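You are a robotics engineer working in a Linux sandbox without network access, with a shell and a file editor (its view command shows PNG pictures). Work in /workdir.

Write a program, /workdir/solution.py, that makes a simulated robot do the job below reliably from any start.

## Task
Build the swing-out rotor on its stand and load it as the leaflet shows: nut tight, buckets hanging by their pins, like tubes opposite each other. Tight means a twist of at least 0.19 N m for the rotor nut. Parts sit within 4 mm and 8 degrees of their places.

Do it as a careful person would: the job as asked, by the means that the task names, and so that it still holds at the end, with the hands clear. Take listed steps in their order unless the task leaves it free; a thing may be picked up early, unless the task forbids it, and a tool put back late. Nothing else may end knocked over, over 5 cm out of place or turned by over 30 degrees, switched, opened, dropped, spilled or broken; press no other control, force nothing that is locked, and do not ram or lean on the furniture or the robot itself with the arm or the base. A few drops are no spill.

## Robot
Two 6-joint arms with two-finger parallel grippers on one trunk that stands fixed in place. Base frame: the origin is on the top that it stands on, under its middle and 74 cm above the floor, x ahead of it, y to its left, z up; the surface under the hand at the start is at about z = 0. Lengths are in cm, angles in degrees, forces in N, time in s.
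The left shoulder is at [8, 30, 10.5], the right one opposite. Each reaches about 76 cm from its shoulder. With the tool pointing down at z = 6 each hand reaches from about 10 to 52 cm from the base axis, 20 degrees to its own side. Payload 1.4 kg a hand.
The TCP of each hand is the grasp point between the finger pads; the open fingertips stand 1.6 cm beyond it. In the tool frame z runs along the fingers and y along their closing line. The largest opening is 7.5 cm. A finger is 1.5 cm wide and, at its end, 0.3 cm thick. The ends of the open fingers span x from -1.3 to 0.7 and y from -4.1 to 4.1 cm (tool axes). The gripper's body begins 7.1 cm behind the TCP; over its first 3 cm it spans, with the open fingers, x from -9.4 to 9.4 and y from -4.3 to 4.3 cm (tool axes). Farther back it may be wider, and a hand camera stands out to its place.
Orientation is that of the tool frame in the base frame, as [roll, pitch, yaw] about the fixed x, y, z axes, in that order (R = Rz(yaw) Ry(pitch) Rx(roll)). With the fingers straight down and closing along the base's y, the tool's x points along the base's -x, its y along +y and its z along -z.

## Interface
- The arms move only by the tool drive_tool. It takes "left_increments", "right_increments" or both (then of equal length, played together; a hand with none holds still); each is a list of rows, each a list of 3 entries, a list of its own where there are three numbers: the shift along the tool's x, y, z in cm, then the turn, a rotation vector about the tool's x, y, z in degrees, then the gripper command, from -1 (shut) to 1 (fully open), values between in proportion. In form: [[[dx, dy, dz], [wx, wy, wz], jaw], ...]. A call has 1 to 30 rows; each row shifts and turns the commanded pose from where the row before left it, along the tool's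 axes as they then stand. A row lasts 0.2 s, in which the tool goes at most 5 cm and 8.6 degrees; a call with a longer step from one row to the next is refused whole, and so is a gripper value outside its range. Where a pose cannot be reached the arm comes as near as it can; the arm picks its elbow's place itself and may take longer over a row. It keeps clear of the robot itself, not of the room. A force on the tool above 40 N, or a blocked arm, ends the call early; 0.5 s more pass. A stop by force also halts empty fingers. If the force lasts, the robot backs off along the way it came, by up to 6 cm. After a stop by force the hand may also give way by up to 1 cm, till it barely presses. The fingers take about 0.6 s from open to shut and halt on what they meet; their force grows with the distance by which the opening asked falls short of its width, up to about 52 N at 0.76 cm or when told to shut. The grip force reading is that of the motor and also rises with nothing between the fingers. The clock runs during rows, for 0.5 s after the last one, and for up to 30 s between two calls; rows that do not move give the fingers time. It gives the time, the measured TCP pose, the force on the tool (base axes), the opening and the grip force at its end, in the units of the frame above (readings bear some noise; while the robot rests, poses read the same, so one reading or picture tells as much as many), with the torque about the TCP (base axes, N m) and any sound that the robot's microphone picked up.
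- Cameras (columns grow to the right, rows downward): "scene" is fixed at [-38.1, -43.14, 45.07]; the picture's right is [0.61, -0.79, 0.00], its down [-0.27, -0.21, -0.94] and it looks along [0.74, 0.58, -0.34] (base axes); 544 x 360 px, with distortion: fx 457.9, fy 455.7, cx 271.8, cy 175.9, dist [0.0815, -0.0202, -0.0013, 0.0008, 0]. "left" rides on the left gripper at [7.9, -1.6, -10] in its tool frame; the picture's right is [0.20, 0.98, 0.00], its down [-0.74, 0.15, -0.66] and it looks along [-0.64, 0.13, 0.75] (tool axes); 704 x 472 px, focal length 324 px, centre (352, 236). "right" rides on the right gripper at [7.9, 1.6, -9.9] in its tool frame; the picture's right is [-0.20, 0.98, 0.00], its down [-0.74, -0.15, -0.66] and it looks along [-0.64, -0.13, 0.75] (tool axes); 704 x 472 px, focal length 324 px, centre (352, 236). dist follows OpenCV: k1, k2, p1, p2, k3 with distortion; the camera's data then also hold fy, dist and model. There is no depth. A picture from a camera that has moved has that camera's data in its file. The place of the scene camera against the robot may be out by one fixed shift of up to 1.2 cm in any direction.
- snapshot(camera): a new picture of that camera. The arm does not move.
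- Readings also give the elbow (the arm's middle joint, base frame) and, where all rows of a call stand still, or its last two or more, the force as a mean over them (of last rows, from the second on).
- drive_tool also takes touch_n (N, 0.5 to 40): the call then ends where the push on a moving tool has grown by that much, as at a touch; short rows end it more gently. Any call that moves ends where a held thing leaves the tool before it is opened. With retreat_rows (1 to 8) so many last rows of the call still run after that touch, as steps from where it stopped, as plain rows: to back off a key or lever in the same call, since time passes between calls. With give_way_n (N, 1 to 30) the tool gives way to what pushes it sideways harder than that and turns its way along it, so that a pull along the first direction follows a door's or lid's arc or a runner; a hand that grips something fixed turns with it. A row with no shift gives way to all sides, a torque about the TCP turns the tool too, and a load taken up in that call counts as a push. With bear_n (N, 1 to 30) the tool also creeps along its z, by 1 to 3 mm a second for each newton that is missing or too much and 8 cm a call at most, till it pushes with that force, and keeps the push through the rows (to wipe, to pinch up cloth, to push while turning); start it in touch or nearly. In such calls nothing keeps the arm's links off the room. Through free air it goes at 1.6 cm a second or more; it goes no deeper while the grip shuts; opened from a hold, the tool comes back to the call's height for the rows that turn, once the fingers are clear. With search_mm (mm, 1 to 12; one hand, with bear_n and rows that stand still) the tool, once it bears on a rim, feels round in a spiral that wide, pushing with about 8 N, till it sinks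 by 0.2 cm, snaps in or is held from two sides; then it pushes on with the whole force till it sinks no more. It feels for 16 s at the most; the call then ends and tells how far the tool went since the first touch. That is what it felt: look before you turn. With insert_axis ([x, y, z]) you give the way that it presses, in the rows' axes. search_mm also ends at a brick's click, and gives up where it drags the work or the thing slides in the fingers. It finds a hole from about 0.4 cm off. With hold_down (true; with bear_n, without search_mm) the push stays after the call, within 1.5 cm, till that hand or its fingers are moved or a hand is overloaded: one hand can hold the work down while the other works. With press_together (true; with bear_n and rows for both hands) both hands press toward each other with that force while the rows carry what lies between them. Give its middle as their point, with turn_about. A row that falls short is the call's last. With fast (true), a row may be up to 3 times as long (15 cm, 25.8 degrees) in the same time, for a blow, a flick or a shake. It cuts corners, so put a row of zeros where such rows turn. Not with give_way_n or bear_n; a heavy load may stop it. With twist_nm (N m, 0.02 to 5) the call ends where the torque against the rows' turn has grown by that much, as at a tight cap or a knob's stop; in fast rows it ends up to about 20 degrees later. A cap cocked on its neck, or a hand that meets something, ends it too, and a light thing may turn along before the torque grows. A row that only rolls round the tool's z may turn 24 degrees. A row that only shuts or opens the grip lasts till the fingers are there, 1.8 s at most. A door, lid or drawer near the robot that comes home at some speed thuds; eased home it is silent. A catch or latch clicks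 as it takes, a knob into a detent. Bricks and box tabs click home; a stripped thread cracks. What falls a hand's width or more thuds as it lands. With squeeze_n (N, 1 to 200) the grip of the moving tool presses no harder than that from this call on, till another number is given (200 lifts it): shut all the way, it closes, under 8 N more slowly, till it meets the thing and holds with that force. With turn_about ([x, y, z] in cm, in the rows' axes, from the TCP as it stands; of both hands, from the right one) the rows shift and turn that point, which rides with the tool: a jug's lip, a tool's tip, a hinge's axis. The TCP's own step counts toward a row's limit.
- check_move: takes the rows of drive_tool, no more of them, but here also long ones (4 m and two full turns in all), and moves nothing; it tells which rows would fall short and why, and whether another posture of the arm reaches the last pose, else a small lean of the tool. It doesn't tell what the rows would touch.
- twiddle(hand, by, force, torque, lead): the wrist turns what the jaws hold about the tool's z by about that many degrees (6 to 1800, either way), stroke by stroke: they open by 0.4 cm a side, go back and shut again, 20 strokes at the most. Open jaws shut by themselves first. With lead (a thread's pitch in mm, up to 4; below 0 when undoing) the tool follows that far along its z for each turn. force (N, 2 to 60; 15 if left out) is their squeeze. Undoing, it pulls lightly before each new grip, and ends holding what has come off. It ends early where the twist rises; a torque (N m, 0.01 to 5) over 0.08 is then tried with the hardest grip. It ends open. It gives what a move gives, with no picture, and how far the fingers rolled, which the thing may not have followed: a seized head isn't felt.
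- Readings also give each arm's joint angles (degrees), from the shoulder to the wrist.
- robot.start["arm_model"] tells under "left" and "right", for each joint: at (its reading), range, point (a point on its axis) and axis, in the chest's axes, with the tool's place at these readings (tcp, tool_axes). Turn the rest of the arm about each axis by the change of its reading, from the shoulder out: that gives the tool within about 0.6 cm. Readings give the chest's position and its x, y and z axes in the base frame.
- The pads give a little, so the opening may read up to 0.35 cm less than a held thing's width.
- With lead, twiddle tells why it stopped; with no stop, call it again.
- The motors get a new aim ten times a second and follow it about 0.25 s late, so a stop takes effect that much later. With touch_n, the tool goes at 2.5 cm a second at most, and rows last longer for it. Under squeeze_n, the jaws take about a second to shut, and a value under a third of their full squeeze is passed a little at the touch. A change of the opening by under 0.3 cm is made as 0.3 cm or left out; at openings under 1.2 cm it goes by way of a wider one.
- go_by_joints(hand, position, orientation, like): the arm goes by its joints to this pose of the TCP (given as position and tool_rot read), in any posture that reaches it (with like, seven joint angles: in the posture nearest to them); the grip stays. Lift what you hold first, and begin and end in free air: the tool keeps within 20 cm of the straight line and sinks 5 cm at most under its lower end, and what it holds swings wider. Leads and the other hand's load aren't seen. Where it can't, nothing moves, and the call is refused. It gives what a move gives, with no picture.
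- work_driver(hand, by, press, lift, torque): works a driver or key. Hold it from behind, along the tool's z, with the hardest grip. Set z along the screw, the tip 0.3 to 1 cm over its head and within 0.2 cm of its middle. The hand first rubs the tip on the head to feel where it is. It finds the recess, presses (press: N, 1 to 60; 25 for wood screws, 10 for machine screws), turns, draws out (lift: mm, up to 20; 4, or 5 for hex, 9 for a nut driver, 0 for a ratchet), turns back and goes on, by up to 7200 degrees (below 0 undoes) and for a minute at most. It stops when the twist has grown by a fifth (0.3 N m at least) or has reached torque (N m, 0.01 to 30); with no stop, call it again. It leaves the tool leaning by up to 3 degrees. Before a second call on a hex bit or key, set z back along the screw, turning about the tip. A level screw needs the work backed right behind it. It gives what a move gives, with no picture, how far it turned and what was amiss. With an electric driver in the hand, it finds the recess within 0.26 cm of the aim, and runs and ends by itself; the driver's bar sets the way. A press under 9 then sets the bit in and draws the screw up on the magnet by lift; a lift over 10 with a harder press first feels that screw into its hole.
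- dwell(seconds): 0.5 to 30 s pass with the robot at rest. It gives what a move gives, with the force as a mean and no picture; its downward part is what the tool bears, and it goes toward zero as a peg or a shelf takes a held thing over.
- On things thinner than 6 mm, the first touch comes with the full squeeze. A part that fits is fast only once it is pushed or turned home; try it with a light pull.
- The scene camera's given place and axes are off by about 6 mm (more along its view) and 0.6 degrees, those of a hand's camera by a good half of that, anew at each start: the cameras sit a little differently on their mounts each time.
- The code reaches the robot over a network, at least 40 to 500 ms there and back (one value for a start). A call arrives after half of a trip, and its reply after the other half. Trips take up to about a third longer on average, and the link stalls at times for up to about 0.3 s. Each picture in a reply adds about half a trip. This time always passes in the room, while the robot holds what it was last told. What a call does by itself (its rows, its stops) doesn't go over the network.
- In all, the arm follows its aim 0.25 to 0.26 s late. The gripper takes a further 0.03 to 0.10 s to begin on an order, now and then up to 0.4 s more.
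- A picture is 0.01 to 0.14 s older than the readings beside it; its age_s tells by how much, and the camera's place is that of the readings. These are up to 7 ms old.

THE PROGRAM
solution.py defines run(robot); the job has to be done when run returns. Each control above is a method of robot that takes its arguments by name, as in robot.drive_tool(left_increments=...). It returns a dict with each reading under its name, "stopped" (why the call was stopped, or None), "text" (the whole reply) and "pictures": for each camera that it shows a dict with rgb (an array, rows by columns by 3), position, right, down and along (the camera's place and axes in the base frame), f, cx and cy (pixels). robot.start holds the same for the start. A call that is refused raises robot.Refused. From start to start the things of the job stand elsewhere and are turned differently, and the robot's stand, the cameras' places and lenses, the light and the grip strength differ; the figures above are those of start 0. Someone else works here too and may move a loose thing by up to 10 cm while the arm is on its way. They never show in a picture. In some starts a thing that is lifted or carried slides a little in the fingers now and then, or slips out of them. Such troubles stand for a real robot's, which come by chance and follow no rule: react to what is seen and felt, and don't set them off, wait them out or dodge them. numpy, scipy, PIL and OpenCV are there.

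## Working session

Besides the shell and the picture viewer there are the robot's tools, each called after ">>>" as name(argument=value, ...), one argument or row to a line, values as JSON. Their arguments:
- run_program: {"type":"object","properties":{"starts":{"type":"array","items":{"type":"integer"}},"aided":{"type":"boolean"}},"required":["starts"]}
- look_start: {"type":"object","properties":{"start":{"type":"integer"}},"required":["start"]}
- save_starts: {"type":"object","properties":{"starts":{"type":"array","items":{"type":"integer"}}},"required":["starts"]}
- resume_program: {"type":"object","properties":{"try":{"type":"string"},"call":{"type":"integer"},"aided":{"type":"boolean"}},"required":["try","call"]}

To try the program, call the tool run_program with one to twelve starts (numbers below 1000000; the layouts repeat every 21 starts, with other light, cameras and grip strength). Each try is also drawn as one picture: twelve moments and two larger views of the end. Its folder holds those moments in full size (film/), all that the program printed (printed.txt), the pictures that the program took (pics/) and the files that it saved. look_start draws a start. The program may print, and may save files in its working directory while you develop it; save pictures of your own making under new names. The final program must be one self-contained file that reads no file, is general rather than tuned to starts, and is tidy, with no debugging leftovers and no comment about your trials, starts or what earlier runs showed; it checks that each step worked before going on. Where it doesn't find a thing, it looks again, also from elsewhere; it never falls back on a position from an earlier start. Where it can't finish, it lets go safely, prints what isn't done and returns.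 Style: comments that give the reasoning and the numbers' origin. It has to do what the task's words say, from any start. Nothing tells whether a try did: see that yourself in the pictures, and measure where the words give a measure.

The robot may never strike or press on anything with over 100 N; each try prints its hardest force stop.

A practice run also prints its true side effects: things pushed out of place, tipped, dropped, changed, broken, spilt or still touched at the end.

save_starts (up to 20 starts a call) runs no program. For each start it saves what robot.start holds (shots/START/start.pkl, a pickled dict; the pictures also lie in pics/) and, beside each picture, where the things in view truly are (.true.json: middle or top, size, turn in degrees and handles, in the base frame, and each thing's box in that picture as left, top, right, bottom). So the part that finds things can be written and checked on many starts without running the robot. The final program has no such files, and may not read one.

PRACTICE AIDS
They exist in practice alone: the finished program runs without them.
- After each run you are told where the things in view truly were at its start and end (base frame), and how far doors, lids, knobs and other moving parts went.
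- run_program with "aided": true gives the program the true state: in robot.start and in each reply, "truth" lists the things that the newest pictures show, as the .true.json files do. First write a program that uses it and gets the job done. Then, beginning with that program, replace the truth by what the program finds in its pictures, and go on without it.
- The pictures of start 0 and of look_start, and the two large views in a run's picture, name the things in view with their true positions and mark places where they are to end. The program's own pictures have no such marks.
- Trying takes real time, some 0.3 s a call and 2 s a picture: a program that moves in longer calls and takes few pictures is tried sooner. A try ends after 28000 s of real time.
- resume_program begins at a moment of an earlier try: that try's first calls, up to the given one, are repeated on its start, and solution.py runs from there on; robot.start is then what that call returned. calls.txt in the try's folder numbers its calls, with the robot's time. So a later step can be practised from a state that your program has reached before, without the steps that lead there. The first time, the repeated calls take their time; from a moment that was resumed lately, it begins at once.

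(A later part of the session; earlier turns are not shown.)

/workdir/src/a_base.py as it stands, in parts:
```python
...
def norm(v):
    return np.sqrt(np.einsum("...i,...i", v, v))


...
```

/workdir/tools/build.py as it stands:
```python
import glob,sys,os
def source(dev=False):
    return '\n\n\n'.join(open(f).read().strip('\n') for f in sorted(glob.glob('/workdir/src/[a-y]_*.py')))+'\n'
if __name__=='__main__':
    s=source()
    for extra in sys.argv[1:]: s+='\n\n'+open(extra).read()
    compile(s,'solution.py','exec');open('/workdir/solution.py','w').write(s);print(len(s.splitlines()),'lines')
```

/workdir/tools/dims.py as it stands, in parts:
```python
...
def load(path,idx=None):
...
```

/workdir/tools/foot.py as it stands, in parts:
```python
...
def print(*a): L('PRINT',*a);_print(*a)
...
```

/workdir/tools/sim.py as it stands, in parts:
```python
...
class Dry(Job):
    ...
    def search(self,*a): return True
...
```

View /workdir/pics/show.png

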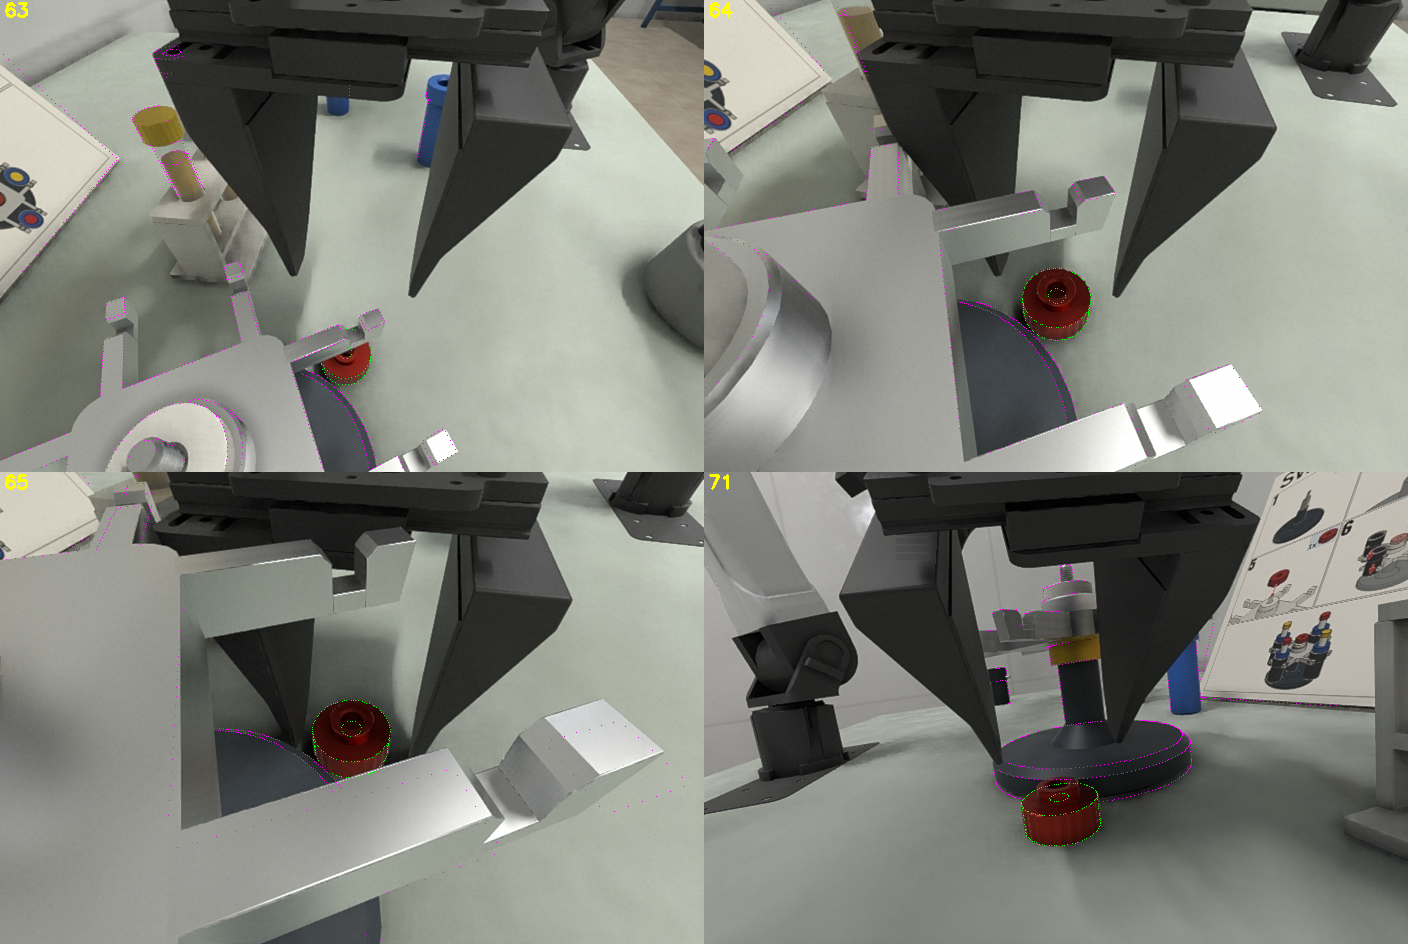

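```bash
cd /workdir && n=$(grep -n "nut has slipped" runs/033_start65/dev.txt | head -1 | cut -d: -f1); sed -n "$((n)),$((n+48))p" runs/033_start65/dev.txt | cut -c1-200 | grep -v "arrive\|state saved"; grep -h "PRINT" runs/0[12]*/dev.txt runs/03[012]*/dev.txt | sed 's/^ *[0-9]* *PRINT //' | cut -c1-60 | sort | uniq -c | sort -rn | head -40
```

```text
 192  pick L nut[9.9 0.6 7.1] (35,3) !! the nut has slipped out of the fingers
 192  PRINT the nut has slipped out of the fingers
 194  recover ->  
 196   look#65 l   +nut[10.   0.5 -0. ]
 196  search (nut) -> True 
 196  plan nut[10.   0.5 -0. ] seat(stand [32.9 16.2 12.1]) -> (5.83,L,(34,3),seat(stand [32.9 16.2 12.1])) 
 198   look#66 l T nut q0.96 s1.00 x5
 200   look#67 l T nut q0.96 s1.00 x1
 203   look#68 l T nut q0.89 s1.00 x11 | *nut q0.95 s1.00 x4
 205   look#69 l T nut q0.88 s1.00 x7
 207  pick L nut[9.9 0.8 8.9] (34,3) -> True gap 3.13 posture [-82.  29.  11. -10.   4.]
 209     look#70 l TT sta q0.72 s0.23 x1 | nut q0.91 s0.57 x2
 209    sight ->  rel [-0.2  -0.18  1.42] tilt 0.6 twist -0.0 F [-2.2, -0.4, -1.0]
 209   bring -> seat(stand [32.9 16.2 12.1]) posture [-28.  30.  15.  -4.   7.]
 214    look#71 l TT sta q0.72 s0.22 x1 | nut q0.86 s0.57 x0
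 214   sight ->  rel [ 0.04 -0.02  0.9 ] tilt 0.3 twist 0.0 F [1.3, -1.4, 1.1]
 215   lower -> True rel [ 0.06  0.01 -0.04] tilt 0.2 twist 0.0 F [2.6, -2.3, 2.6]
 216   lower -> True rel [ 0.06  0.01 -0.04] tilt 0.2 twist 0.0 F [0.9, -1.4, 1.6]
 217   look#72 l TT sta q0.73 s0.23 x0 | nut q0.83 s0.58 x6 | *nut q0.95 s0.58 x0
 217  insert -> seat(stand [32.9 16.2 12.1]) 
 220   look#73 l TT sta q0.84 s0.19 x0 | nut q0.91 s1.00 x4
 220  let_go L seat(stand [32.9 16.2 12.1]) ->  
 220   stroke_for nut[32.9 16.2 12.1] -> (L,5,4,130.00) 
 222    look#74 l TT sta q0.85 s0.12 x1 | nut q0.96 s1.00 x2
 222   nut_height L nut[32.9 16.2 12. ] -> 0.78 
 224    look#75 l TT sta q0.79 s0.22 x3 | nut q0.88 s1.00 x10
 224   nut_height L nut[32.9 16.2 12.1] -> 0.83 
 233    look#76 l TT sta q0.79 s0.20 x2 | nut q0.92 s1.00 x4
 233   nut_height L nut[32.9 16.2 12.1] -> 0.79 
 241    look#77 l TT sta q0.82 s0.21 x2 | nut q0.90 s1.00 x3
 241   nut_height L nut[32.9 16.2 12. ] -> 0.73 
 249    look#78 l TT sta q0.80 s0.21 x2 | nut q0.94 s1.00 x0
 249   nut_height L nut[32.9 16.2 12. ] -> 0.70 
 257    look#79 l TT sta q0.80 s0.20 x1 | nut q0.93 s1.00 x1
 257   nut_height L nut[32.9 16.2 11.9] -> 0.66 
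 265    look#80 l TT sta q0.79 s0.22 x1 | nut q0.91 s1.00 x1
 265   nut_height L nut[32.9 16.2 11.9] -> 0.61 
 273    look#81 l TT sta q0.81 s0.20 x2 | nut q0.91 s1.00 x1
     15 The rotor is built and loaded.
     12 the yellow tube does not go into its place
     12 no sleeve can be found
     11 no collar can be found
      5 the left hand is held back
      4 the red tube does not go into its place
      3 the red tube is not seen in the hand
      3 the pins of the bucket are not seen
      2 the sleeve does not go into its place
      2 the right hand is held back
      2 the right arm was stopped: stopped in row 6 (right hand): th
      2 the left arm fell short
      2 the arm does not get down to the nut
      2 a washer does not look right
      1 the yellow tube has slid too far in the fingers
      1 the rotor does not go into its place
      1 the right arm was stopped: stopped in row 8 (right hand): th
      1 the right arm was stopped: stopped in row 4 (right hand): th
      1 the right arm was stopped: stopped in row 3 (right hand): th
      1 the right arm was stopped: out of reach
      1 the right arm fell short
      1 the red tube has slid out of reach of its place
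      1 the left arm was stopped: stopped in row 21 (left hand): the
      1 the collar has slipped out of the fingers
      1 the collar has moved away
      1 the bucket has slipped out of the fingers
      1 the arm does not get down to the washer
      1 a bucket does not look right
      1 Given up: there is no place to put the red tube. Not done: 2
      1 Given up: there is no place to put the red tube. Not done: 1
      1 Given up: the stand is not found. Not done: 1 x collar, 1 x 
      1 Given up: no sleeve can be found. Not done: 1 x sleeve, 2 x 
      1 Given up: no collar can be found. Not done: 1 x collar, 1 x 
```

```bash
cd /workdir && cat src/f_map.py
```

```text
# ---------------------------------------------------------------------------- the map

# A fit counts if half of its edges are found and its chi-square against the map is not too high.
LEAST_QUALITY, MOST_SURPRISE = 0.5, 22


def spread(shift, turn):
    """A covariance from standard deviations of the shift and the turn (each one or three)."""
    return np.diag(np.r_[np.broadcast_to(shift, 3), np.broadcast_to(turn, 3)] ** 2.0)


class Hand:
    """Where a hand truly is, given what its motors read."""

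    # Standard deviations of the errors: the six joints' zeros, the sag of three joints at 30 cm
    # of overhang, the arm's foot, the tool, and a rest that holds only near the last picture.
    ERRORS = np.r_[0.6, 0.6, 0.6, 2.4, 2.0, 2.4, [0.35] * 3, 2.0, 2.0, 1.0, 0.4, 0.9, 0.3,
                   [0.15] * 3, [0.5] * 3, [0.08] * 3, [0.2] * 3]

    def __init__(self, start, side):
        self.side, self.linkage = side, Linkage(start, side)
        self.read = self.anchor = self.home = self.pose_in(start)
        self.eye = Eye(start["pictures"][side], self.read)
        self.errors = np.zeros(len(self.ERRORS))
        self.slot = self.rest = None  # where its errors are in the map's filter

    def pose_in(self, reply):
        axes = Rotation.from_euler("xyz", reply[self.side + "_tool_rot"], degrees=True)
        return pose(reply[self.side + "_position"], axes.as_matrix())

    def nearness(self, reads):
        """From 1 at the posture of the last picture to 0 far from it."""
        apart = (norm(reads[..., :3, 3] - self.anchor[:3, 3])
                 + 0.3 * norm(rotvec(reads @ inv(self.anchor))))
        return np.exp(-apart / 25)

    def effects(self, reads):
        """For each reading, the step about the TCP that each of the errors makes."""
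        _, points, axes = self.linkage.solve(reads)
        tcp = reads[:, None, :3, 3]
        joints = np.concatenate([np.radians(np.cross(axes, tcp - points)), axes], 2)
        overhang = (np.cross(axes[:, 1:4], tcp - points[:, 1:4]) @ EZ)[..., None] / 30
        joints = np.concatenate([joints, joints[:, 1:4] * overhang], 1).transpose(0, 2, 1)
        return np.concatenate([joints, lever(tcp[:, 0] - self.linkage.base), in_axes(reads),
                               self.nearness(reads)[:, None, None] * np.eye(6)], 2)

    def true(self, read=None):
        read = self.read if read is None else read
        return nudged(read, self.effects(read[None])[0] @ self.errors, read[:3, 3])

    def to_read(self, tools, rounds=3):
        """What the motors will read when the tool truly has these poses."""
        reads = tools
        for _ in range(rounds):
            steps = self.effects(reads) @ self.errors
            reads = pose(tools[:, :3, 3] - steps[:, :3], rot(-steps[:, 3:]) @ tools[:, :3, :3])
        return reads


class Thing:
    """A part in the map. Its pose is given in its parent: a hand, another thing, or the room."""

    def __init__(self, shape, local, slot):
        self.shape, self.local, self.slot, self.parent = shape, local, slot, None
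        self.turn_known = shape.period == 0 or shape in (ROTOR, LEAFLET)
        self.merit = 0.0  # rises with each picture that shows it, falls with each that should
        self.homes = []  # where it stood before it was taken, if it did stand
        self.seat = None  # where it was put
        self.checked = False  # whether it was seen to sit there
        self.failed = []  # the hands and tool poses with which it gave trouble

    @property
    def frame(self):
        if self.parent is None:
            return self.local
        return (self.parent.true() if isinstance(self.parent, Hand) else self.parent.frame) @ self.local

    @property
    def place(self):
        return self.frame[:3, 3]

    @property
    def landmark(self):
        return carry(self.frame, self.shape.landmark)

    def distance(self, spots):
        """How far sideways these spots are from its lower part."""
        points = spots * (1, 1, 0) + (self.place[2] + 0.8) * EZ
        return self.shape.distance(carry(inv(self.frame), points))

    @property
    def bearers(self):
        """The things that it rests on, from the nearest down."""
        return [self.parent, *self.parent.bearers] if isinstance(self.parent, Thing) else []


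def resting(shape, frame, shift, height=0.02):
    """The covariance of a part that stands or lies free, given its doubt sideways and in height."""
    lean = 5 * height
    if shape in TUBES and not lies(frame):  # it leans in its rack
        height, lean = height + 0.06, 1.5
    to_own = lever(-1 * lies(frame) * shape.middle) @ in_axes(frame).T
    return to_own @ spread((shift, shift, height), (lean, lean, min(12 * shift, 20))) @ to_own.T


def play_of(shape):
    """How a part can shift and turn in its seat."""
    if shape is BUCKET:  # it swings about its pins, and slides a little along them
        return (lever(-PIN_HEIGHT * EZ) @ spread((0.04, 0.08, 0.03), (0.3, 2.0, 1.0))
                @ lever(-PIN_HEIGHT * EZ).T)
    return spread((0.06, 0.06, 0.03), {ROTOR: (0.15, 0.15, 2.0), NUT: 0.3}.get(shape, 0.8))


class Map:
    """One Kalman filter over the hands' errors and the things' poses (each in its own axes)."""

    def __init__(self, hands):
        self.hands, self.things = hands, []
        self.table = None  # from -1 to 1 for each spot, whether the bare table was seen there
        self.wall = None  # a pose on the table's far edge, with its y into the wall
        self.cover = np.zeros((0, 0))
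        self.random = np.random.default_rng(0)
        for hand in hands:
            hand.slot, hand.errors = self.allot(np.diag(hand.ERRORS ** 2)), 0 * hand.ERRORS
            hand.rest = slice(hand.slot.stop - 6, hand.slot.stop)
        for hand in hands:  # at the start pose they turn the tool, but hardly shift the TCP
            rows = np.zeros((6, len(self.cover)))
            rows[:, hand.slot] = hand.effects(hand.home[None])[0]
            self.update(rows, np.diag([1, 1, 1, 0, 0, 0]) / 0.35 ** 2, np.zeros(6))

    def allot(self, covariance):
        slot = slice(len(self.cover), len(self.cover) + len(covariance))
        self.cover = np.pad(self.cover, (0, len(covariance)))
        self.cover[slot, slot] = covariance
        return slot

    def add(self, shape, frame, covariance):
        self.things.append(Thing(shape, frame, self.allot(covariance)))
        return self.things[-1]

    def of(self, *shapes):
        return [thing for thing in self.things if thing.shape in shapes]

    def put(self, thing, parent, local, covariance):
        """Gives a thing a new pose, and forgets what was known of the old one."""
        thing.parent, thing.local = parent, local
        self.cover[thing.slot] = self.cover[:, thing.slot] = 0
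        self.cover[thing.slot, thing.slot] = covariance

    def loosen(self, thing, covariance):
        self.cover[thing.slot, thing.slot] += covariance

    def rows(self, node, pivot):
        """The step about the pivot that each unknown makes a hand or a thing take."""
        rows = np.zeros((6, len(self.cover)))
        while isinstance(node, Thing):
            frame = node.frame
            rows[:, node.slot] = lever(pivot - frame[:3, 3]) @ in_axes(frame)
            node = node.parent
        if node:
            rows[:, node.slot] = lever(pivot - node.true()[:3, 3]) @ node.effects(node.read[None])[0]
        return rows

    def update(self, rows, info, pull):
        gain = self.cover @ rows.T @ inv(np.eye(6) + info @ rows @ self.cover @ rows.T)
        change = gain @ pull
        self.cover -= gain @ info @ rows @ self.cover
        self.cover = (self.cover + self.cover.T) / 2
        for hand in self.hands:
            hand.errors = hand.errors + change[hand.slot]
        for thing in self.things:
            step = change[thing.slot]
            thing.local = thing.local @ pose(step[:3], rot(step[3:]))

    def begin(self, picture):
        """Takes the hand to a picture's posture, where its passing error is partly a new one."""
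        hand = picture.hand
        hand.read = picture.read
        kept = min(hand.nearness(hand.read), 0.97)
        hand.errors[-6:] *= kept
        self.cover[hand.rest] *= kept
        self.cover[:, hand.rest] *= kept
        self.cover[hand.rest, hand.rest] += (1 - kept ** 2) * np.diag(hand.ERRORS[-6:] ** 2)
        hand.anchor = hand.read
        picture.camera = hand.true() @ hand.eye.mount
        picture.mask_hand()
        picture.expose()

    def in_front(self, picture, thing):
        """The shapes and poses of the things that may hide part of this one."""
        def cone(shape, frame):
            way = carry(frame, shape.middle) - picture.camera[:3, 3]
            size = math.hypot(shape.radius + 1, shape.height / 2)
            return unit(way), math.asin(min(size / norm(way), 1))

        way, width = cone(thing.shape, thing.frame)
        others = [(other.shape, other.frame) for other in self.things if other is not thing]
        if thing.shape in TUBES and not thing.parent and not lies(thing.frame):
            others.append((RACK, thing.frame))  # it hides the tip, even before it is in the map
        return [other for other in others for other_way, other_width in [cone(*other)]
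                if math.acos(np.clip(way @ other_way, -1, 1)) < width + other_width]

    def try_fit(self, picture, things, doubt, restarts=0):
        """The best fit of things as one body, about the first one's landmark.

        It is softened by its systematic errors; for several things, by their play as well.
        """
        shape, frame, pivot = things[0].shape, things[0].frame, things[0].landmark
        way = pivot - picture.camera[:3, 3]
        # Outlines look up to 0.15 pixels too wide or narrow, and sizes are known to 0.3 per cent.
        size = 1.3 if shape in TUBES else shape.radius + shape.height / 3
        scale = 0.003 + 0.15 * norm(way) / picture.focal / size
        bias = spread(0.006 + 0.0005 * norm(way), 25 * scale) * (30 if shape is LEAFLET else 1)
        bias[:3, :3] += np.outer(way, way) * scale ** 2
        bias += spread(0.05, 0.25) * (len(things) > 1)
        parts = [(thing.shape, thing.frame, self.in_front(picture, thing), thing.turn_known)
                 for thing in things]
        fit = start = None
        for attempt in range(restarts + 1):
            new = picture.fit(parts, pivot, doubt + bias, start)
            if new and (new.share > 0.25 or new.count > 50) and (not fit or new.merit > fit.merit):
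                fit = new
            # Later restarts go on from the best fit, along the ways that it fixes least.
            if fit and attempt >= restarts / 2:
                scatter = inv(inv(doubt + bias) + fit.info / 600)
                start = self.random.multivariate_normal(fit.step, (scatter + scatter.T) / 2)
            elif restarts:
                start = self.random.multivariate_normal(np.zeros(6), doubt)
        if fit is None:
            return None
        soften = inv(np.eye(6) + fit.info @ bias)
        return fit._replace(info=soften @ fit.info, pull=soften @ fit.pull)

    def measure(self, picture, things, slot=None, slacks=(), thorough=False):
        """Looks for things where the map has them: True, False, or None if they are out of view.

        The unknowns of the slot may have jumped since the last picture, by the first of the slacks
        or by more of them together. That is believed where it explains the picture clearly better.
        """
        def good(fit):
            return fit and fit.quality > LEAST_QUALITY and fit.surprise < MOST_SURPRISE

        hand, pivot = picture.hand, things[0].landmark
        rows = self.rows(things[0], pivot) - self.rows(hand, pivot)
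        doubt = rows @ self.cover @ rows.T
        fit, jump = self.try_fit(picture, things, doubt), None
        for slack in itertools.accumulate(slacks):
            if thorough or (fit and not (good(fit) and fit.quality > 0.72)):
                loose = self.try_fit(picture, things, doubt + rows[:, slot] @ slack @ rows[:, slot].T,
                                     24 * thorough)
                if good(loose) and not (good(fit) and loose.merit < fit.merit + 0.08):
                    fit, jump = loose, slack
        if not good(fit):
            return False if fit and fit.share > 0.5 else None
        if jump is not None:
            self.cover[slot, slot] += jump
        if jump is not None or len(things) == 1:  # else they are measured one by one anyway
            self.update(rows, fit.info, fit.pull)
            picture.camera = hand.true() @ hand.eye.mount
        return True

    def turn(self, picture, thing):
        """Finds the turn of the stand's shaft or of a bucket's pins afresh, from near by."""
        near = norm(thing.place - picture.camera[:3, 3]) < (24 if thing.turn_known else 33)
        covered = thing.seat or any(rotor.parent is thing for rotor in self.of(ROTOR))
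        if thing.shape not in (STAND, BUCKET) or covered or not near or lies(thing.frame):
            return
        turn = picture.find_turn(thing.shape, thing.frame, self.in_front(picture, thing))
        if turn is None or (thing.turn_known and abs(wrap(turn, thing.shape.period)) < 4):
            return
        twist = upright((0, 0, 0), wrap(turn, thing.shape.period))
        change = np.eye(len(self.cover))
        change[thing.slot, thing.slot] = in_axes(twist).T
        self.cover = change @ self.cover @ change.T
        self.loosen(thing, spread(0, (0, 0, 3)))
        thing.local, thing.turn_known = thing.local @ twist, True
        for child in self.things:
            if child.parent is thing:
                child.local = inv(twist) @ child.local
        self.measure(picture, [thing])

    def in_view(self, picture, farthest):
        """The things ahead of the camera, those that look largest first."""
        found = []
        for thing in self.things:
            distance = norm(thing.landmark - picture.camera[:3, 3])
            rim = picture.focal * thing.shape.radius / distance
            off_centre = abs(picture.project(thing.landmark) - picture.centre)
            if thing.shape.colour and distance < farthest and all(off_centre < picture.size / 2 + rim):
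                found.append((-rim * (thing.shape is not LEAFLET), len(found), thing))
        return [thing for *_, thing in sorted(found)]

    def candidates(self, picture, shape):
        """Poses at which a part's colour shows as it would if the part rested there."""
        eye, spots = picture.camera[:3, 3], TABLE_GRID + shape.level * EZ
        spots = spots[norm(TABLE_GRID - eye) < 30 + 9 * shape.radius + 3 * shape.height]
        spots = spots[(abs(picture.project(spots + shape.landmark - shape.middle) - picture.centre)
                       < picture.size / 2).all(1)]
        core = ring(2.9, 1.2, 6) if shape is ROTOR else shape.inside[::len(shape.inside) // 5]
        core = (core - shape.middle) * (len(shape.axes) == 1)
        tint = pick_pixels(picture.colour(shape), picture.project(spots[:, None] + core), beyond=0)
        spots = spots[(tint > 0.5).mean(1) > (0.8 if shape is ROTOR else 0.4)]
        if shape is ROTOR or len(shape.axes) > 1:  # costly to try in all turns: skip wide areas
            around = picture.project(spots[:, None] + ring(max(9.2, shape.height / 2), 0, 12))
            spots = spots[(pick_pixels(picture.colour(shape), around) > 0.5).mean(1) < 0.4]
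        spots = spots[~self.taken(shape, spots)]
        if not len(spots):
            return
        axes = shape.axes[:, None]
        ahead = heading(np.arange(0, 90, 6.0))[:, None] if shape is ROTOR else spots - eye
        side = unit(np.cross(axes, ahead))
        frames = pose(spots - shape.height / 2 * axes,
                      np.stack(np.broadcast_arrays(np.cross(side, axes), side, axes), -1))
        frames = frames.reshape(-1, 4, 4)
        middles = carry(frames, [shape.middle])[:, 0]
        matches = np.nan_to_num(picture.colour_match(shape, frames))
        for _ in range(shape.count + 5):
            best = matches.argmax()
            if matches[best] < 0.4:
                return
            close = norm(middles - middles[best]) < max(2, shape.radius)
            shift = pose(middles[close & (matches > matches[best] - 0.04)].mean(0) - middles[best])
            matches[close] = 0
            yield shift @ frames[best]
            if lies(frames[best]):  # the colour hardly tells head from foot
                yield shift @ frames[best - len(frames) // 2]

    def discover(self, picture, shape, fallen=False):
        """Adds the parts of one kind that stand in view, or lie there, and are not in the map."""
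        def fit_at(frame, restarts):
            pivot = carry(frame, shape.landmark)
            rows, own = self.rows(picture.hand, pivot), lever(pivot - frame[:3, 3]) @ in_axes(frame)
            doubt = rows @ self.cover @ rows.T + own @ resting(shape, frame, 0.6) @ own.T
            fit = self.try_fit(picture, [Thing(shape, frame, None)], doubt, restarts)
            good = fit and fit.share > 0.5 and fit.surprise < MOST_SURPRISE
            return good and fit.quality > LEAST_QUALITY + 0.1 * lies(frame) and fit, pivot

        def free(frame, merit):
            along = carry(frame, np.outer((0.2, 1, 1.8), shape.middle))
            return not self.taken(shape, along, merit).any()

        hits, found = [], []
        for look in [shape, shape.fallen] if fallen and shape.fallen else [shape]:
            for frame in self.candidates(picture, look):
                fit, pivot = fit_at(frame, 4 * lies(frame))
                fitted = nudged(frame, fit.step, pivot) if fit else frame
                match = picture.colour_match(look, fitted[None])[0]
                if fit and fit.quality + match > 1.25:
                    hits.append((fit.merit, fit.quality * match, frame, fitted))
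        for _, merit, frame, fitted in sorted(hits, key=lambda hit: -hit[0]):
            if not free(fitted, merit):
                continue
            fit, pivot = fit_at(frame, 8)  # anew, as each find tells a little about the camera too
            if fit and free(nudged(frame, fit.step, pivot), merit):
                found.append(self.add(shape, frame, resting(shape, frame, 5)))
                found[-1].merit = merit
                self.update(self.rows(found[-1], pivot) - self.rows(picture.hand, pivot),
                            fit.info, fit.pull)
                picture.camera = picture.hand.true() @ picture.hand.eye.mount
        return found

    def taken(self, shape, spots, merit=1.0):
        """Whether the map has a like part over these spots, or another that is surer."""
        taken = np.zeros(len(spots), bool)
        for thing in self.things:
            sure = thing.merit >= merit or thing.shape.name in (shape.name, LEAFLET.name)
            if sure and thing.parent is None:
                taken |= thing.distance(spots) < 0.7 + 0.4 * min(shape.radius, 6)
        return taken

    def find_again(self, picture, stand):
        """Shifts the stand, with all on it, to where the picture shows it, if it does."""
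        things = self.things
        self.things = [thing for thing in things if stand not in (thing, *thing.bearers)]
        found, self.things = self.discover(picture, STAND), things
        if found:
            frame = upright(found[0].place, yaw_of(stand.frame))
            self.put(stand, None, frame, resting(STAND, frame, 0.4, 0.1))

    @staticmethod
    def from_above(pictures, shape):
        """For each spot of the table, from -1 to 1, how often it has the shape's colour."""
        votes, voters = np.zeros((2, len(TABLE_GRID)))
        for picture in pictures:
            tint = pick_pixels(picture.colour(shape), picture.project(TABLE_GRID),
                               cv2.INTER_NEAREST, beyond=math.nan)
            votes += np.nan_to_num(2 * tint - 1)
            voters += np.isfinite(tint)
        return np.float32(votes / (voters + 0.2)).reshape(len(TABLE_X), -1)

    def find_leaflet(self, pictures):
        """Finds the leaflet: seen from above it is paper-coloured, and hides the table from all."""
        def mean(image, area):
            return cv2.filter2D(image, -1, np.float32(area / area.sum())).ravel()

        paper = self.from_above(pictures, LEAFLET)
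        hidden = np.clip(-2.5 * self.from_above(pictures, TABLE) - 1.3, -1, 1)
        around = np.moveaxis(np.mgrid[-27:27.1:0.5, -27:27.1:0.5], 0, -1)
        yaws, merits = np.arange(-150, -29, 2.0), []
        for yaw in yaws:
            x, y = np.moveaxis(around @ rot(yaw * EZ)[:2, :2], -1, 0)
            under = (abs(x) < 21) & (y > -9.65) & (y < 0)
            rim = (abs(x) < 24) & (y > -12) & (y < -5) & ~under
            # It stands beyond the work and faces the robot, unlike the edges of shadows and table.
            legible = (abs(norm(TABLE_GRID) - 70) < 18) & (unit(TABLE_GRID) @ heading(yaw + 90) > 0.68)
            merits.append(legible * (mean(hidden, under & (y < -7)) + mean(paper, under)
                                     - mean(hidden + paper, rim)))
        yaw, spot = np.unravel_index(np.argmax(merits), np.shape(merits))
        if np.max(merits) > 1:  # of 4 at best
            self.add(LEAFLET, upright(TABLE_GRID[spot], yaws[yaw]),
                     spread((1.5, 0.7, 0.1), (0.5, 0.2, 2)))

    def find_wall(self):
        """The table ends at a wall behind the leaflet, where the view from above changes colour."""
        bins, best = np.arange(0, 36, 0.5), 0.0
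        for leaflet, yaw in itertools.product(self.of(LEAFLET), range(-14, 15)):
            frame = upright(leaflet.place, yaw_of(leaflet.frame) + yaw)
            along, back, _ = carry(inv(frame), TABLE_GRID).T
            beside = abs(along) > LEAFLET.radius
            strips = np.histogram(back[beside], bins, weights=self.table.ravel()[beside])[0]
            steps = np.convolve(strips, np.repeat((-1, 1), 4), "valid")
            if steps.max() > best:
                best, self.wall = steps.max(), frame @ pose(bins[steps.argmax() + 4] * EY)
```

```bash
cd /workdir && n=$(grep -n "nut is not seen on" runs/033_start65/dev.txt | head -1 | cut -d: -f1); sed -n "$((n-4)),$((n+14))p" runs/033_start65/dev.txt | cut -c1-200 | grep -v "arrive\|state saved"; grep -n -A12 "PRINT the \(bucket\|sleeve\|yellow tube\|red tube\) has slipped" runs/033_start65/dev.txt | grep -v "arrive\|state saved\|recover" | cut -c1-170; grep "STOP" runs/033_start65/dev.txt
```

```text
 395    look#91 l TT sta q0.82 s0.22 x0 | nut q0.90 s1.00 x1
 395   nut_height L nut[32.8 16.2 11.4] -> 0.16 
 417    look#92 l FT sta q0.71 s0.14 x2 | nut q0.88 s1.00 x23
 417   nut_height L nut[32.8 16.2 11.4] !! the nut is not seen on its stud
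 417  tighten !! the nut is not seen on its stud
 417  PRINT the nut is not seen on its stud
 419  recover ->  
 421    look#93 l T nut q0.90 s1.00 x9 | *nut q0.95 s1.00 x1
 423    look#94 l T nut q0.95 s1.00 x4
 423   inspect nut[32.9 16.2 11.3] 2 -> ((),()) 
 423  check nut[32.9 16.2 11.3] ->  
 423   stroke_for nut[32.9 16.2 11.3] -> (L,5,4,130.00) 
 425    look#95 l TT sta q0.86 s0.15 x1 | nut q0.95 s1.00 x1
 425   nut_height L nut[32.9 16.2 11.3] -> 0.05 
 427    look#96 l TT sta q0.75 s0.27 x1 | nut q0.89 s1.00 x10
 427   nut_height L nut[32.9 16.2 11.3] -> 0.08 
235: 449  PRINT the bucket has slipped out of the fingers
238- 453   look#100 l   +bucket[ 1.5 51.7  1.8]
239- 453  search (bucket) -> True 
240- 453  plan bucket[ 1.5 51.7  1.8] seat(rotor [39.1 14.7  2.8]) -> (-16.53,L,(0,5),seat(rotor [39.1 14.7  2.8])) 
241- 455   look#101 l T buc q0.82 s1.00 x8
242- 457   look#102 l T buc q0.82 s1.00 x5
244- 461   look#103 l T buc q0.88 s0.92 x20
245- 463  pick L bucket[ 1.4 51.7  7.9] (0,5) -> True gap 3.92 posture [ 97.  29.   9. -15. -13.]
246- 466     look#104 l T buc q0.79 s0.75 x8
247- 466    sight ->  rel [-0.49 -0.32  2.3 ] tilt 89.4 twist 2.0 F [0.4, 0.1, 1.0]
--
400: 627  PRINT the sleeve has slipped out of the fingers
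403- 633   look#153 r   +sleeve[ 3.  17.9  0. ]
404- 633  search (sleeve) -> True 
405- 633  plan sleeve[ 3.  17.9  0. ] seat(bucket [39.1 14.7  3.5]) -> (5.22,L,(17,5),seat(bucket [39.1 14.7  3.5])) 
406- 637   look#154 l T sle q0.76 s1.00 x2 | *sle q0.89 s1.00 x4
408- 640   look#155 l T sta q0.40 s0.64 x10 | sle q0.85 s1.00 x8
409- 642  pick L sleeve[ 3.  18.   2.2] (17,5) -> True gap 3.48 posture [-105.   12.   11.   46.   18.]
410- 644     look#156 l TTTT sle q0.77 s0.77 x1 | *sle q0.84 s0.78 x0 | buc q0.78 s0.66 x9
411- 644    sight ->  rel [-0.2  -0.09  8.59] tilt 1.2 twist -0.0 F [-3.4, 1.3, -2.6]
412- 644   bring -> seat(bucket [39.1 14.7  3.5]) posture [-25.  36.  21.   0.  19.]
--
509: 774  PRINT the yellow tube has slipped out of the fingers
512- 780   look#189 r  *yel q0.94 s0.83 x1 | *red q0.93 s0.64 x4 | *red q0.91 s0.65 x3 +yellow tube[37.2  2.1  0.6]
513- 780  search (red tube,yellow tube) -> True 
514- 780  plan yellow tube[37.2  2.1  0.6] seat(sleeve [39.3 14.9  4.2]) -> (4.03,L,(29,7),seat(sleeve [39.3 14.9  4.2])) 
515- 784   look#190 l T yel q0.78 s0.80 x8 | *yel q0.86 s0.80 x1
516- 786   look#191 l T yel q0.86 s0.83 x11
518- 790   look#192 l T yel q0.89 s0.83 x23 | *yel q0.90 s0.83 x0
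520- 793   look#193 l T yel q0.90 s0.83 x31 | *yel q0.89 s0.83 x0 | *yel q0.70 s0.40 x1
--
553: 838  PRINT the red tube has slipped out of the fingers
556- 845   look#206 r   +red tube[37.6 -6.5  0.6]
557- 845  search (red tube,yellow tube) -> True 
558- 845  plan red tube[37.6 -6.5  0.6] seat(sleeve [31.5 10.   4.2]) -> (0.05,L,(31,7),seat(sleeve [31.5 10.   4.2])) 
559- 850   look#207 l T red q0.88 s0.64 x17 | *red q0.92 s0.64 x2 | *red q0.95 s0.64 x3
560- 852   look#208 l T red q0.91 s0.64 x25 | *red q0.92 s0.64 x2
562- 856   look#209 l T red q0.89 s0.65 x2
564- 859   look#210 l T red q0.93 s0.64 x1
 514   STOP out of reach [-0.01, 0.02, -0.05] [1.7, 2.1, -2.2] gap 3.83 ["left hand out of reach, approached as far as the arm can: row 6 (row 6: the arm would meet the robot's body; short by 0.0 cm and 4.0 degrees)"]
```

```bash
cd /workdir && ls runs/033_start65 | grep -v "png$\|pkl$"; cat runs/033_start65/printed.txt | head; grep -H "look#.* -[a-z]" runs/0[23]*/dev.txt | grep -v 033_ | sed 's/q0[^ ]* s[^ ]* x[0-9]*//g' | cut -c1-170 | tail -40; ls runs | tr '\n' ' '
```

```text
calls.txt
dev.txt
film
pics
printed.txt
solution.py
the rotor has slipped out of the fingers
the washer has slipped out of the fingers
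the nut has slipped out of the fingers
the nut is not seen on its stud
the bucket has slipped out of the fingers
the left arm was stopped: out of reach
the sleeve has slipped out of the fingers
the yellow tube has slipped out of the fingers
the red tube has slipped out of the fingers
The rotor is built and loaded.
runs/026_start4/dev.txt: 121    look#42 l [False] was  | was  -washer[20.3 -5.  -0. ] +washer[22.2 -0.2  0. ]
runs/030_start49/dev.txt:  58   look#25 l F col  | *sle  | *sle  -collar[23.  -4.1 -0. ]
runs/030_start50/dev.txt: 187   look#60 l T nut  | sle  -sleeve[ 7.6 -8.  -0. ]
runs/030_start52/dev.txt: 804   look#191 r F red  -red tube[ 47.5 -20.    0.7]
runs/031_start56/dev.txt: 704     look#165 l TTTT sle  | buc  -red tube[39.3 -2.8  0. ] +red tube[40.7 -4.   0.6]
runs/031_start59/dev.txt:  48   look#22 r  sle  -sleeve[ 34.6 -19.2   1.5]
002_start1 003_start9 004_start9 005_start9 006_start9 007_start21 007_start22 007_start23 007_start24 007_start25 007_start26 007_start27 007_start28 007_start29 007_start30 007_start31 008_start11 009_start0 010_start0 011_start0 012_start0 013_start0 014_start0 015_start33 015_start34 015_start35 015_start36 015_start37 015_start38 015_start39 015_start40 016_start0 017_start0 018_start0 019_start0 020_start0 021_start0 022_start0 023_start0 024_start0 025_start0 026_start1 026_start2 026_start3 026_start4 026_start5 026_start6 027_start5 028_start5 029_start49 029_start50 029_start51 029_start52 029_start53 029_start54 030_start49 030_start50 030_start51 030_start52 030_start53 030_start54 031_start55 031_start56 031_start57 031_start58 031_start59 031_start60 032_start61 032_start62 032_start63 032_start64 032_start65 032_start67 032_start78 032_start80 033_start61 033_start64 033_start65 
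```

```bash
cd /workdir && python3 - <<'E'
import json,re,glob,numpy as np
lay=json.load(open('tools/lay.json'));print(type(lay),list(lay)[:30] if isinstance(lay,dict) else len(lay));k=list(lay)[0];print(str(lay[k])[:600])
E
```

```text
<class 'dict'> ['0', '1', '2', '3', '4', '5', '6', '7', '8', '9', '10', '11', '12', '13', '14', '15', '16', '17', '18', '19']
[{'name': 'rotor stand', 'centre': [35.1, 18.9, 6.3], 'yaw': -13.0}, {'name': 'collar', 'centre': [33.8, 2.3, 0.6], 'yaw': -135.0}, {'name': 'rotor', 'centre': [20.4, 39.6, 1.3], 'yaw': 86.0}, {'name': 'thick washer', 'centre': [24.2, 21.9, 0.4], 'yaw': -73.0}, {'name': 'swing bucket', 'centre': [12.7, 56.7, 4.0], 'yaw': -167.0}, {'name': 'tube sleeve', 'centre': [38.7, 30.3, 4.3], 'yaw': 139.0}, {'name': 'yellow tube', 'centre': [46.4, -3.7, 6.6], 'yaw': -101.0}, {'name': 'swing bucket', 'centre': [20.7, 61.7, 4.0], 'yaw': -8.0}, {'name': 'tube sleeve', 'centre': [18.0, 9.5, 4.3], 'yaw': -111
```

```bash
cd /workdir && cat > tools/moved.py <<'E'
import json,re,glob,sys,numpy as np
lay=json.load(open('/workdir/tools/lay.json'))
NAME={'rotor stand':'stand','swing bucket':'bucket','tube sleeve':'sleeve','thick washer':'washer','rotor nut':'nut'}
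for f in sorted(glob.glob('/workdir/runs/%s*/dev.txt'%sys.argv[1])):
    s=int(re.search(r'start(\d+)',f)[1]);L=lay.get(str(s%21))
    if not L: continue
    out=[];n=0
    for m in re.finditer(r'plan ([a-z ]+)\[([^\]]*)\] seat\((\w+) \[([^\]]*)\]',open(f).read()):
        for name,p in ((m[1],m[2]),)+(((m[3],m[4]),) if m[3]=='stand' else ()):
            p=np.array(p.split(),float);c=[np.array(t['centre']) for t in L if NAME.get(t['name'],t['name'])==name]
            if not c: continue
            n+=1;d=min(np.linalg.norm((p-q)[:2]) for q in c)
            if d>float(sys.argv[2]): out.append('%s%s d%.1f'%(name,p,d))
    print(f.split('/')[3],n,out[:6])
E
python3 tools/moved.py 03[012] 3.5;python3 tools/moved.py 026 3
```

```text
030_start49 2 []
030_start50 34 ['washer[ 9.8 10.   0. ] d42.6', 'bucket[24.  59.9  0. ] d16.5']
030_start51 17 []
030_start52 20 ['nut[ 22.8 -10.5  -0. ] d9.1']
030_start53 28 ['nut[ 7.5 14.4 -0. ] d23.3', 'bucket[15.9 -4.2  0. ] d52.6', 'bucket[16.3 -4.1 -0. ] d52.2', 'sleeve[20.   2.4 -0. ] d19.5']
030_start54 24 []
031_start55 21 []
031_start56 27 ['bucket[39.6 61.2  1.8] d3.6', 'bucket[33.6 44.5  2. ] d10.2', 'bucket[36.  42.1  0.1] d7.3']
031_start57 25 ['red tube[ 34.5 -15.4   0.9] d9.1', 'yellow tube[38.6 32.3  0.1] d36.3']
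031_start58 20 []
031_start59 0 []
031_start60 20 []
032_start61 23 ['sleeve[14.  -3.7  0.1] d13.4']
032_start63 28 ['washer[ 6.  66.2  0. ] d47.9', 'sleeve[20.  2.  0.] d7.8']
032_start64 20 []
032_start65 20 []
032_start67 22 []
032_start78 22 []
032_start80 22 []
026_start1 4 []
026_start2 10 []
026_start3 14 ['nut[31.5 18.2 12. ] d36.5', 'nut[31.5 18.2 12. ] d36.5', 'nut[31.5 18.2 12. ] d36.5']
026_start4 10 ['washer[22.2 -0.2  0. ] d5.0']
026_start5 22 []
026_start6 22 ['sleeve[14.3 -3.5  0. ] d6.1']
```

```bash
cd /workdir && python3 tools/build.py tools/foot.py && python3 tools/smoke.py 2>&1 | tail -3; df -h /workdir | tail -1; du -sh runs
```

```text
2508 lines
the fingers missed the collar
the fingers missed the collar
Given up: too much has gone wrong. Not done: 1 x collar, 1 x rotor, 1 x washer, 1 x nut, 4 x bucket, 4 x sleeve, 2 x red tube, 2 x yellow tube, tightening the nut.
/dev/vda        252G   11G   72G  13% /
8.5G	runs
```

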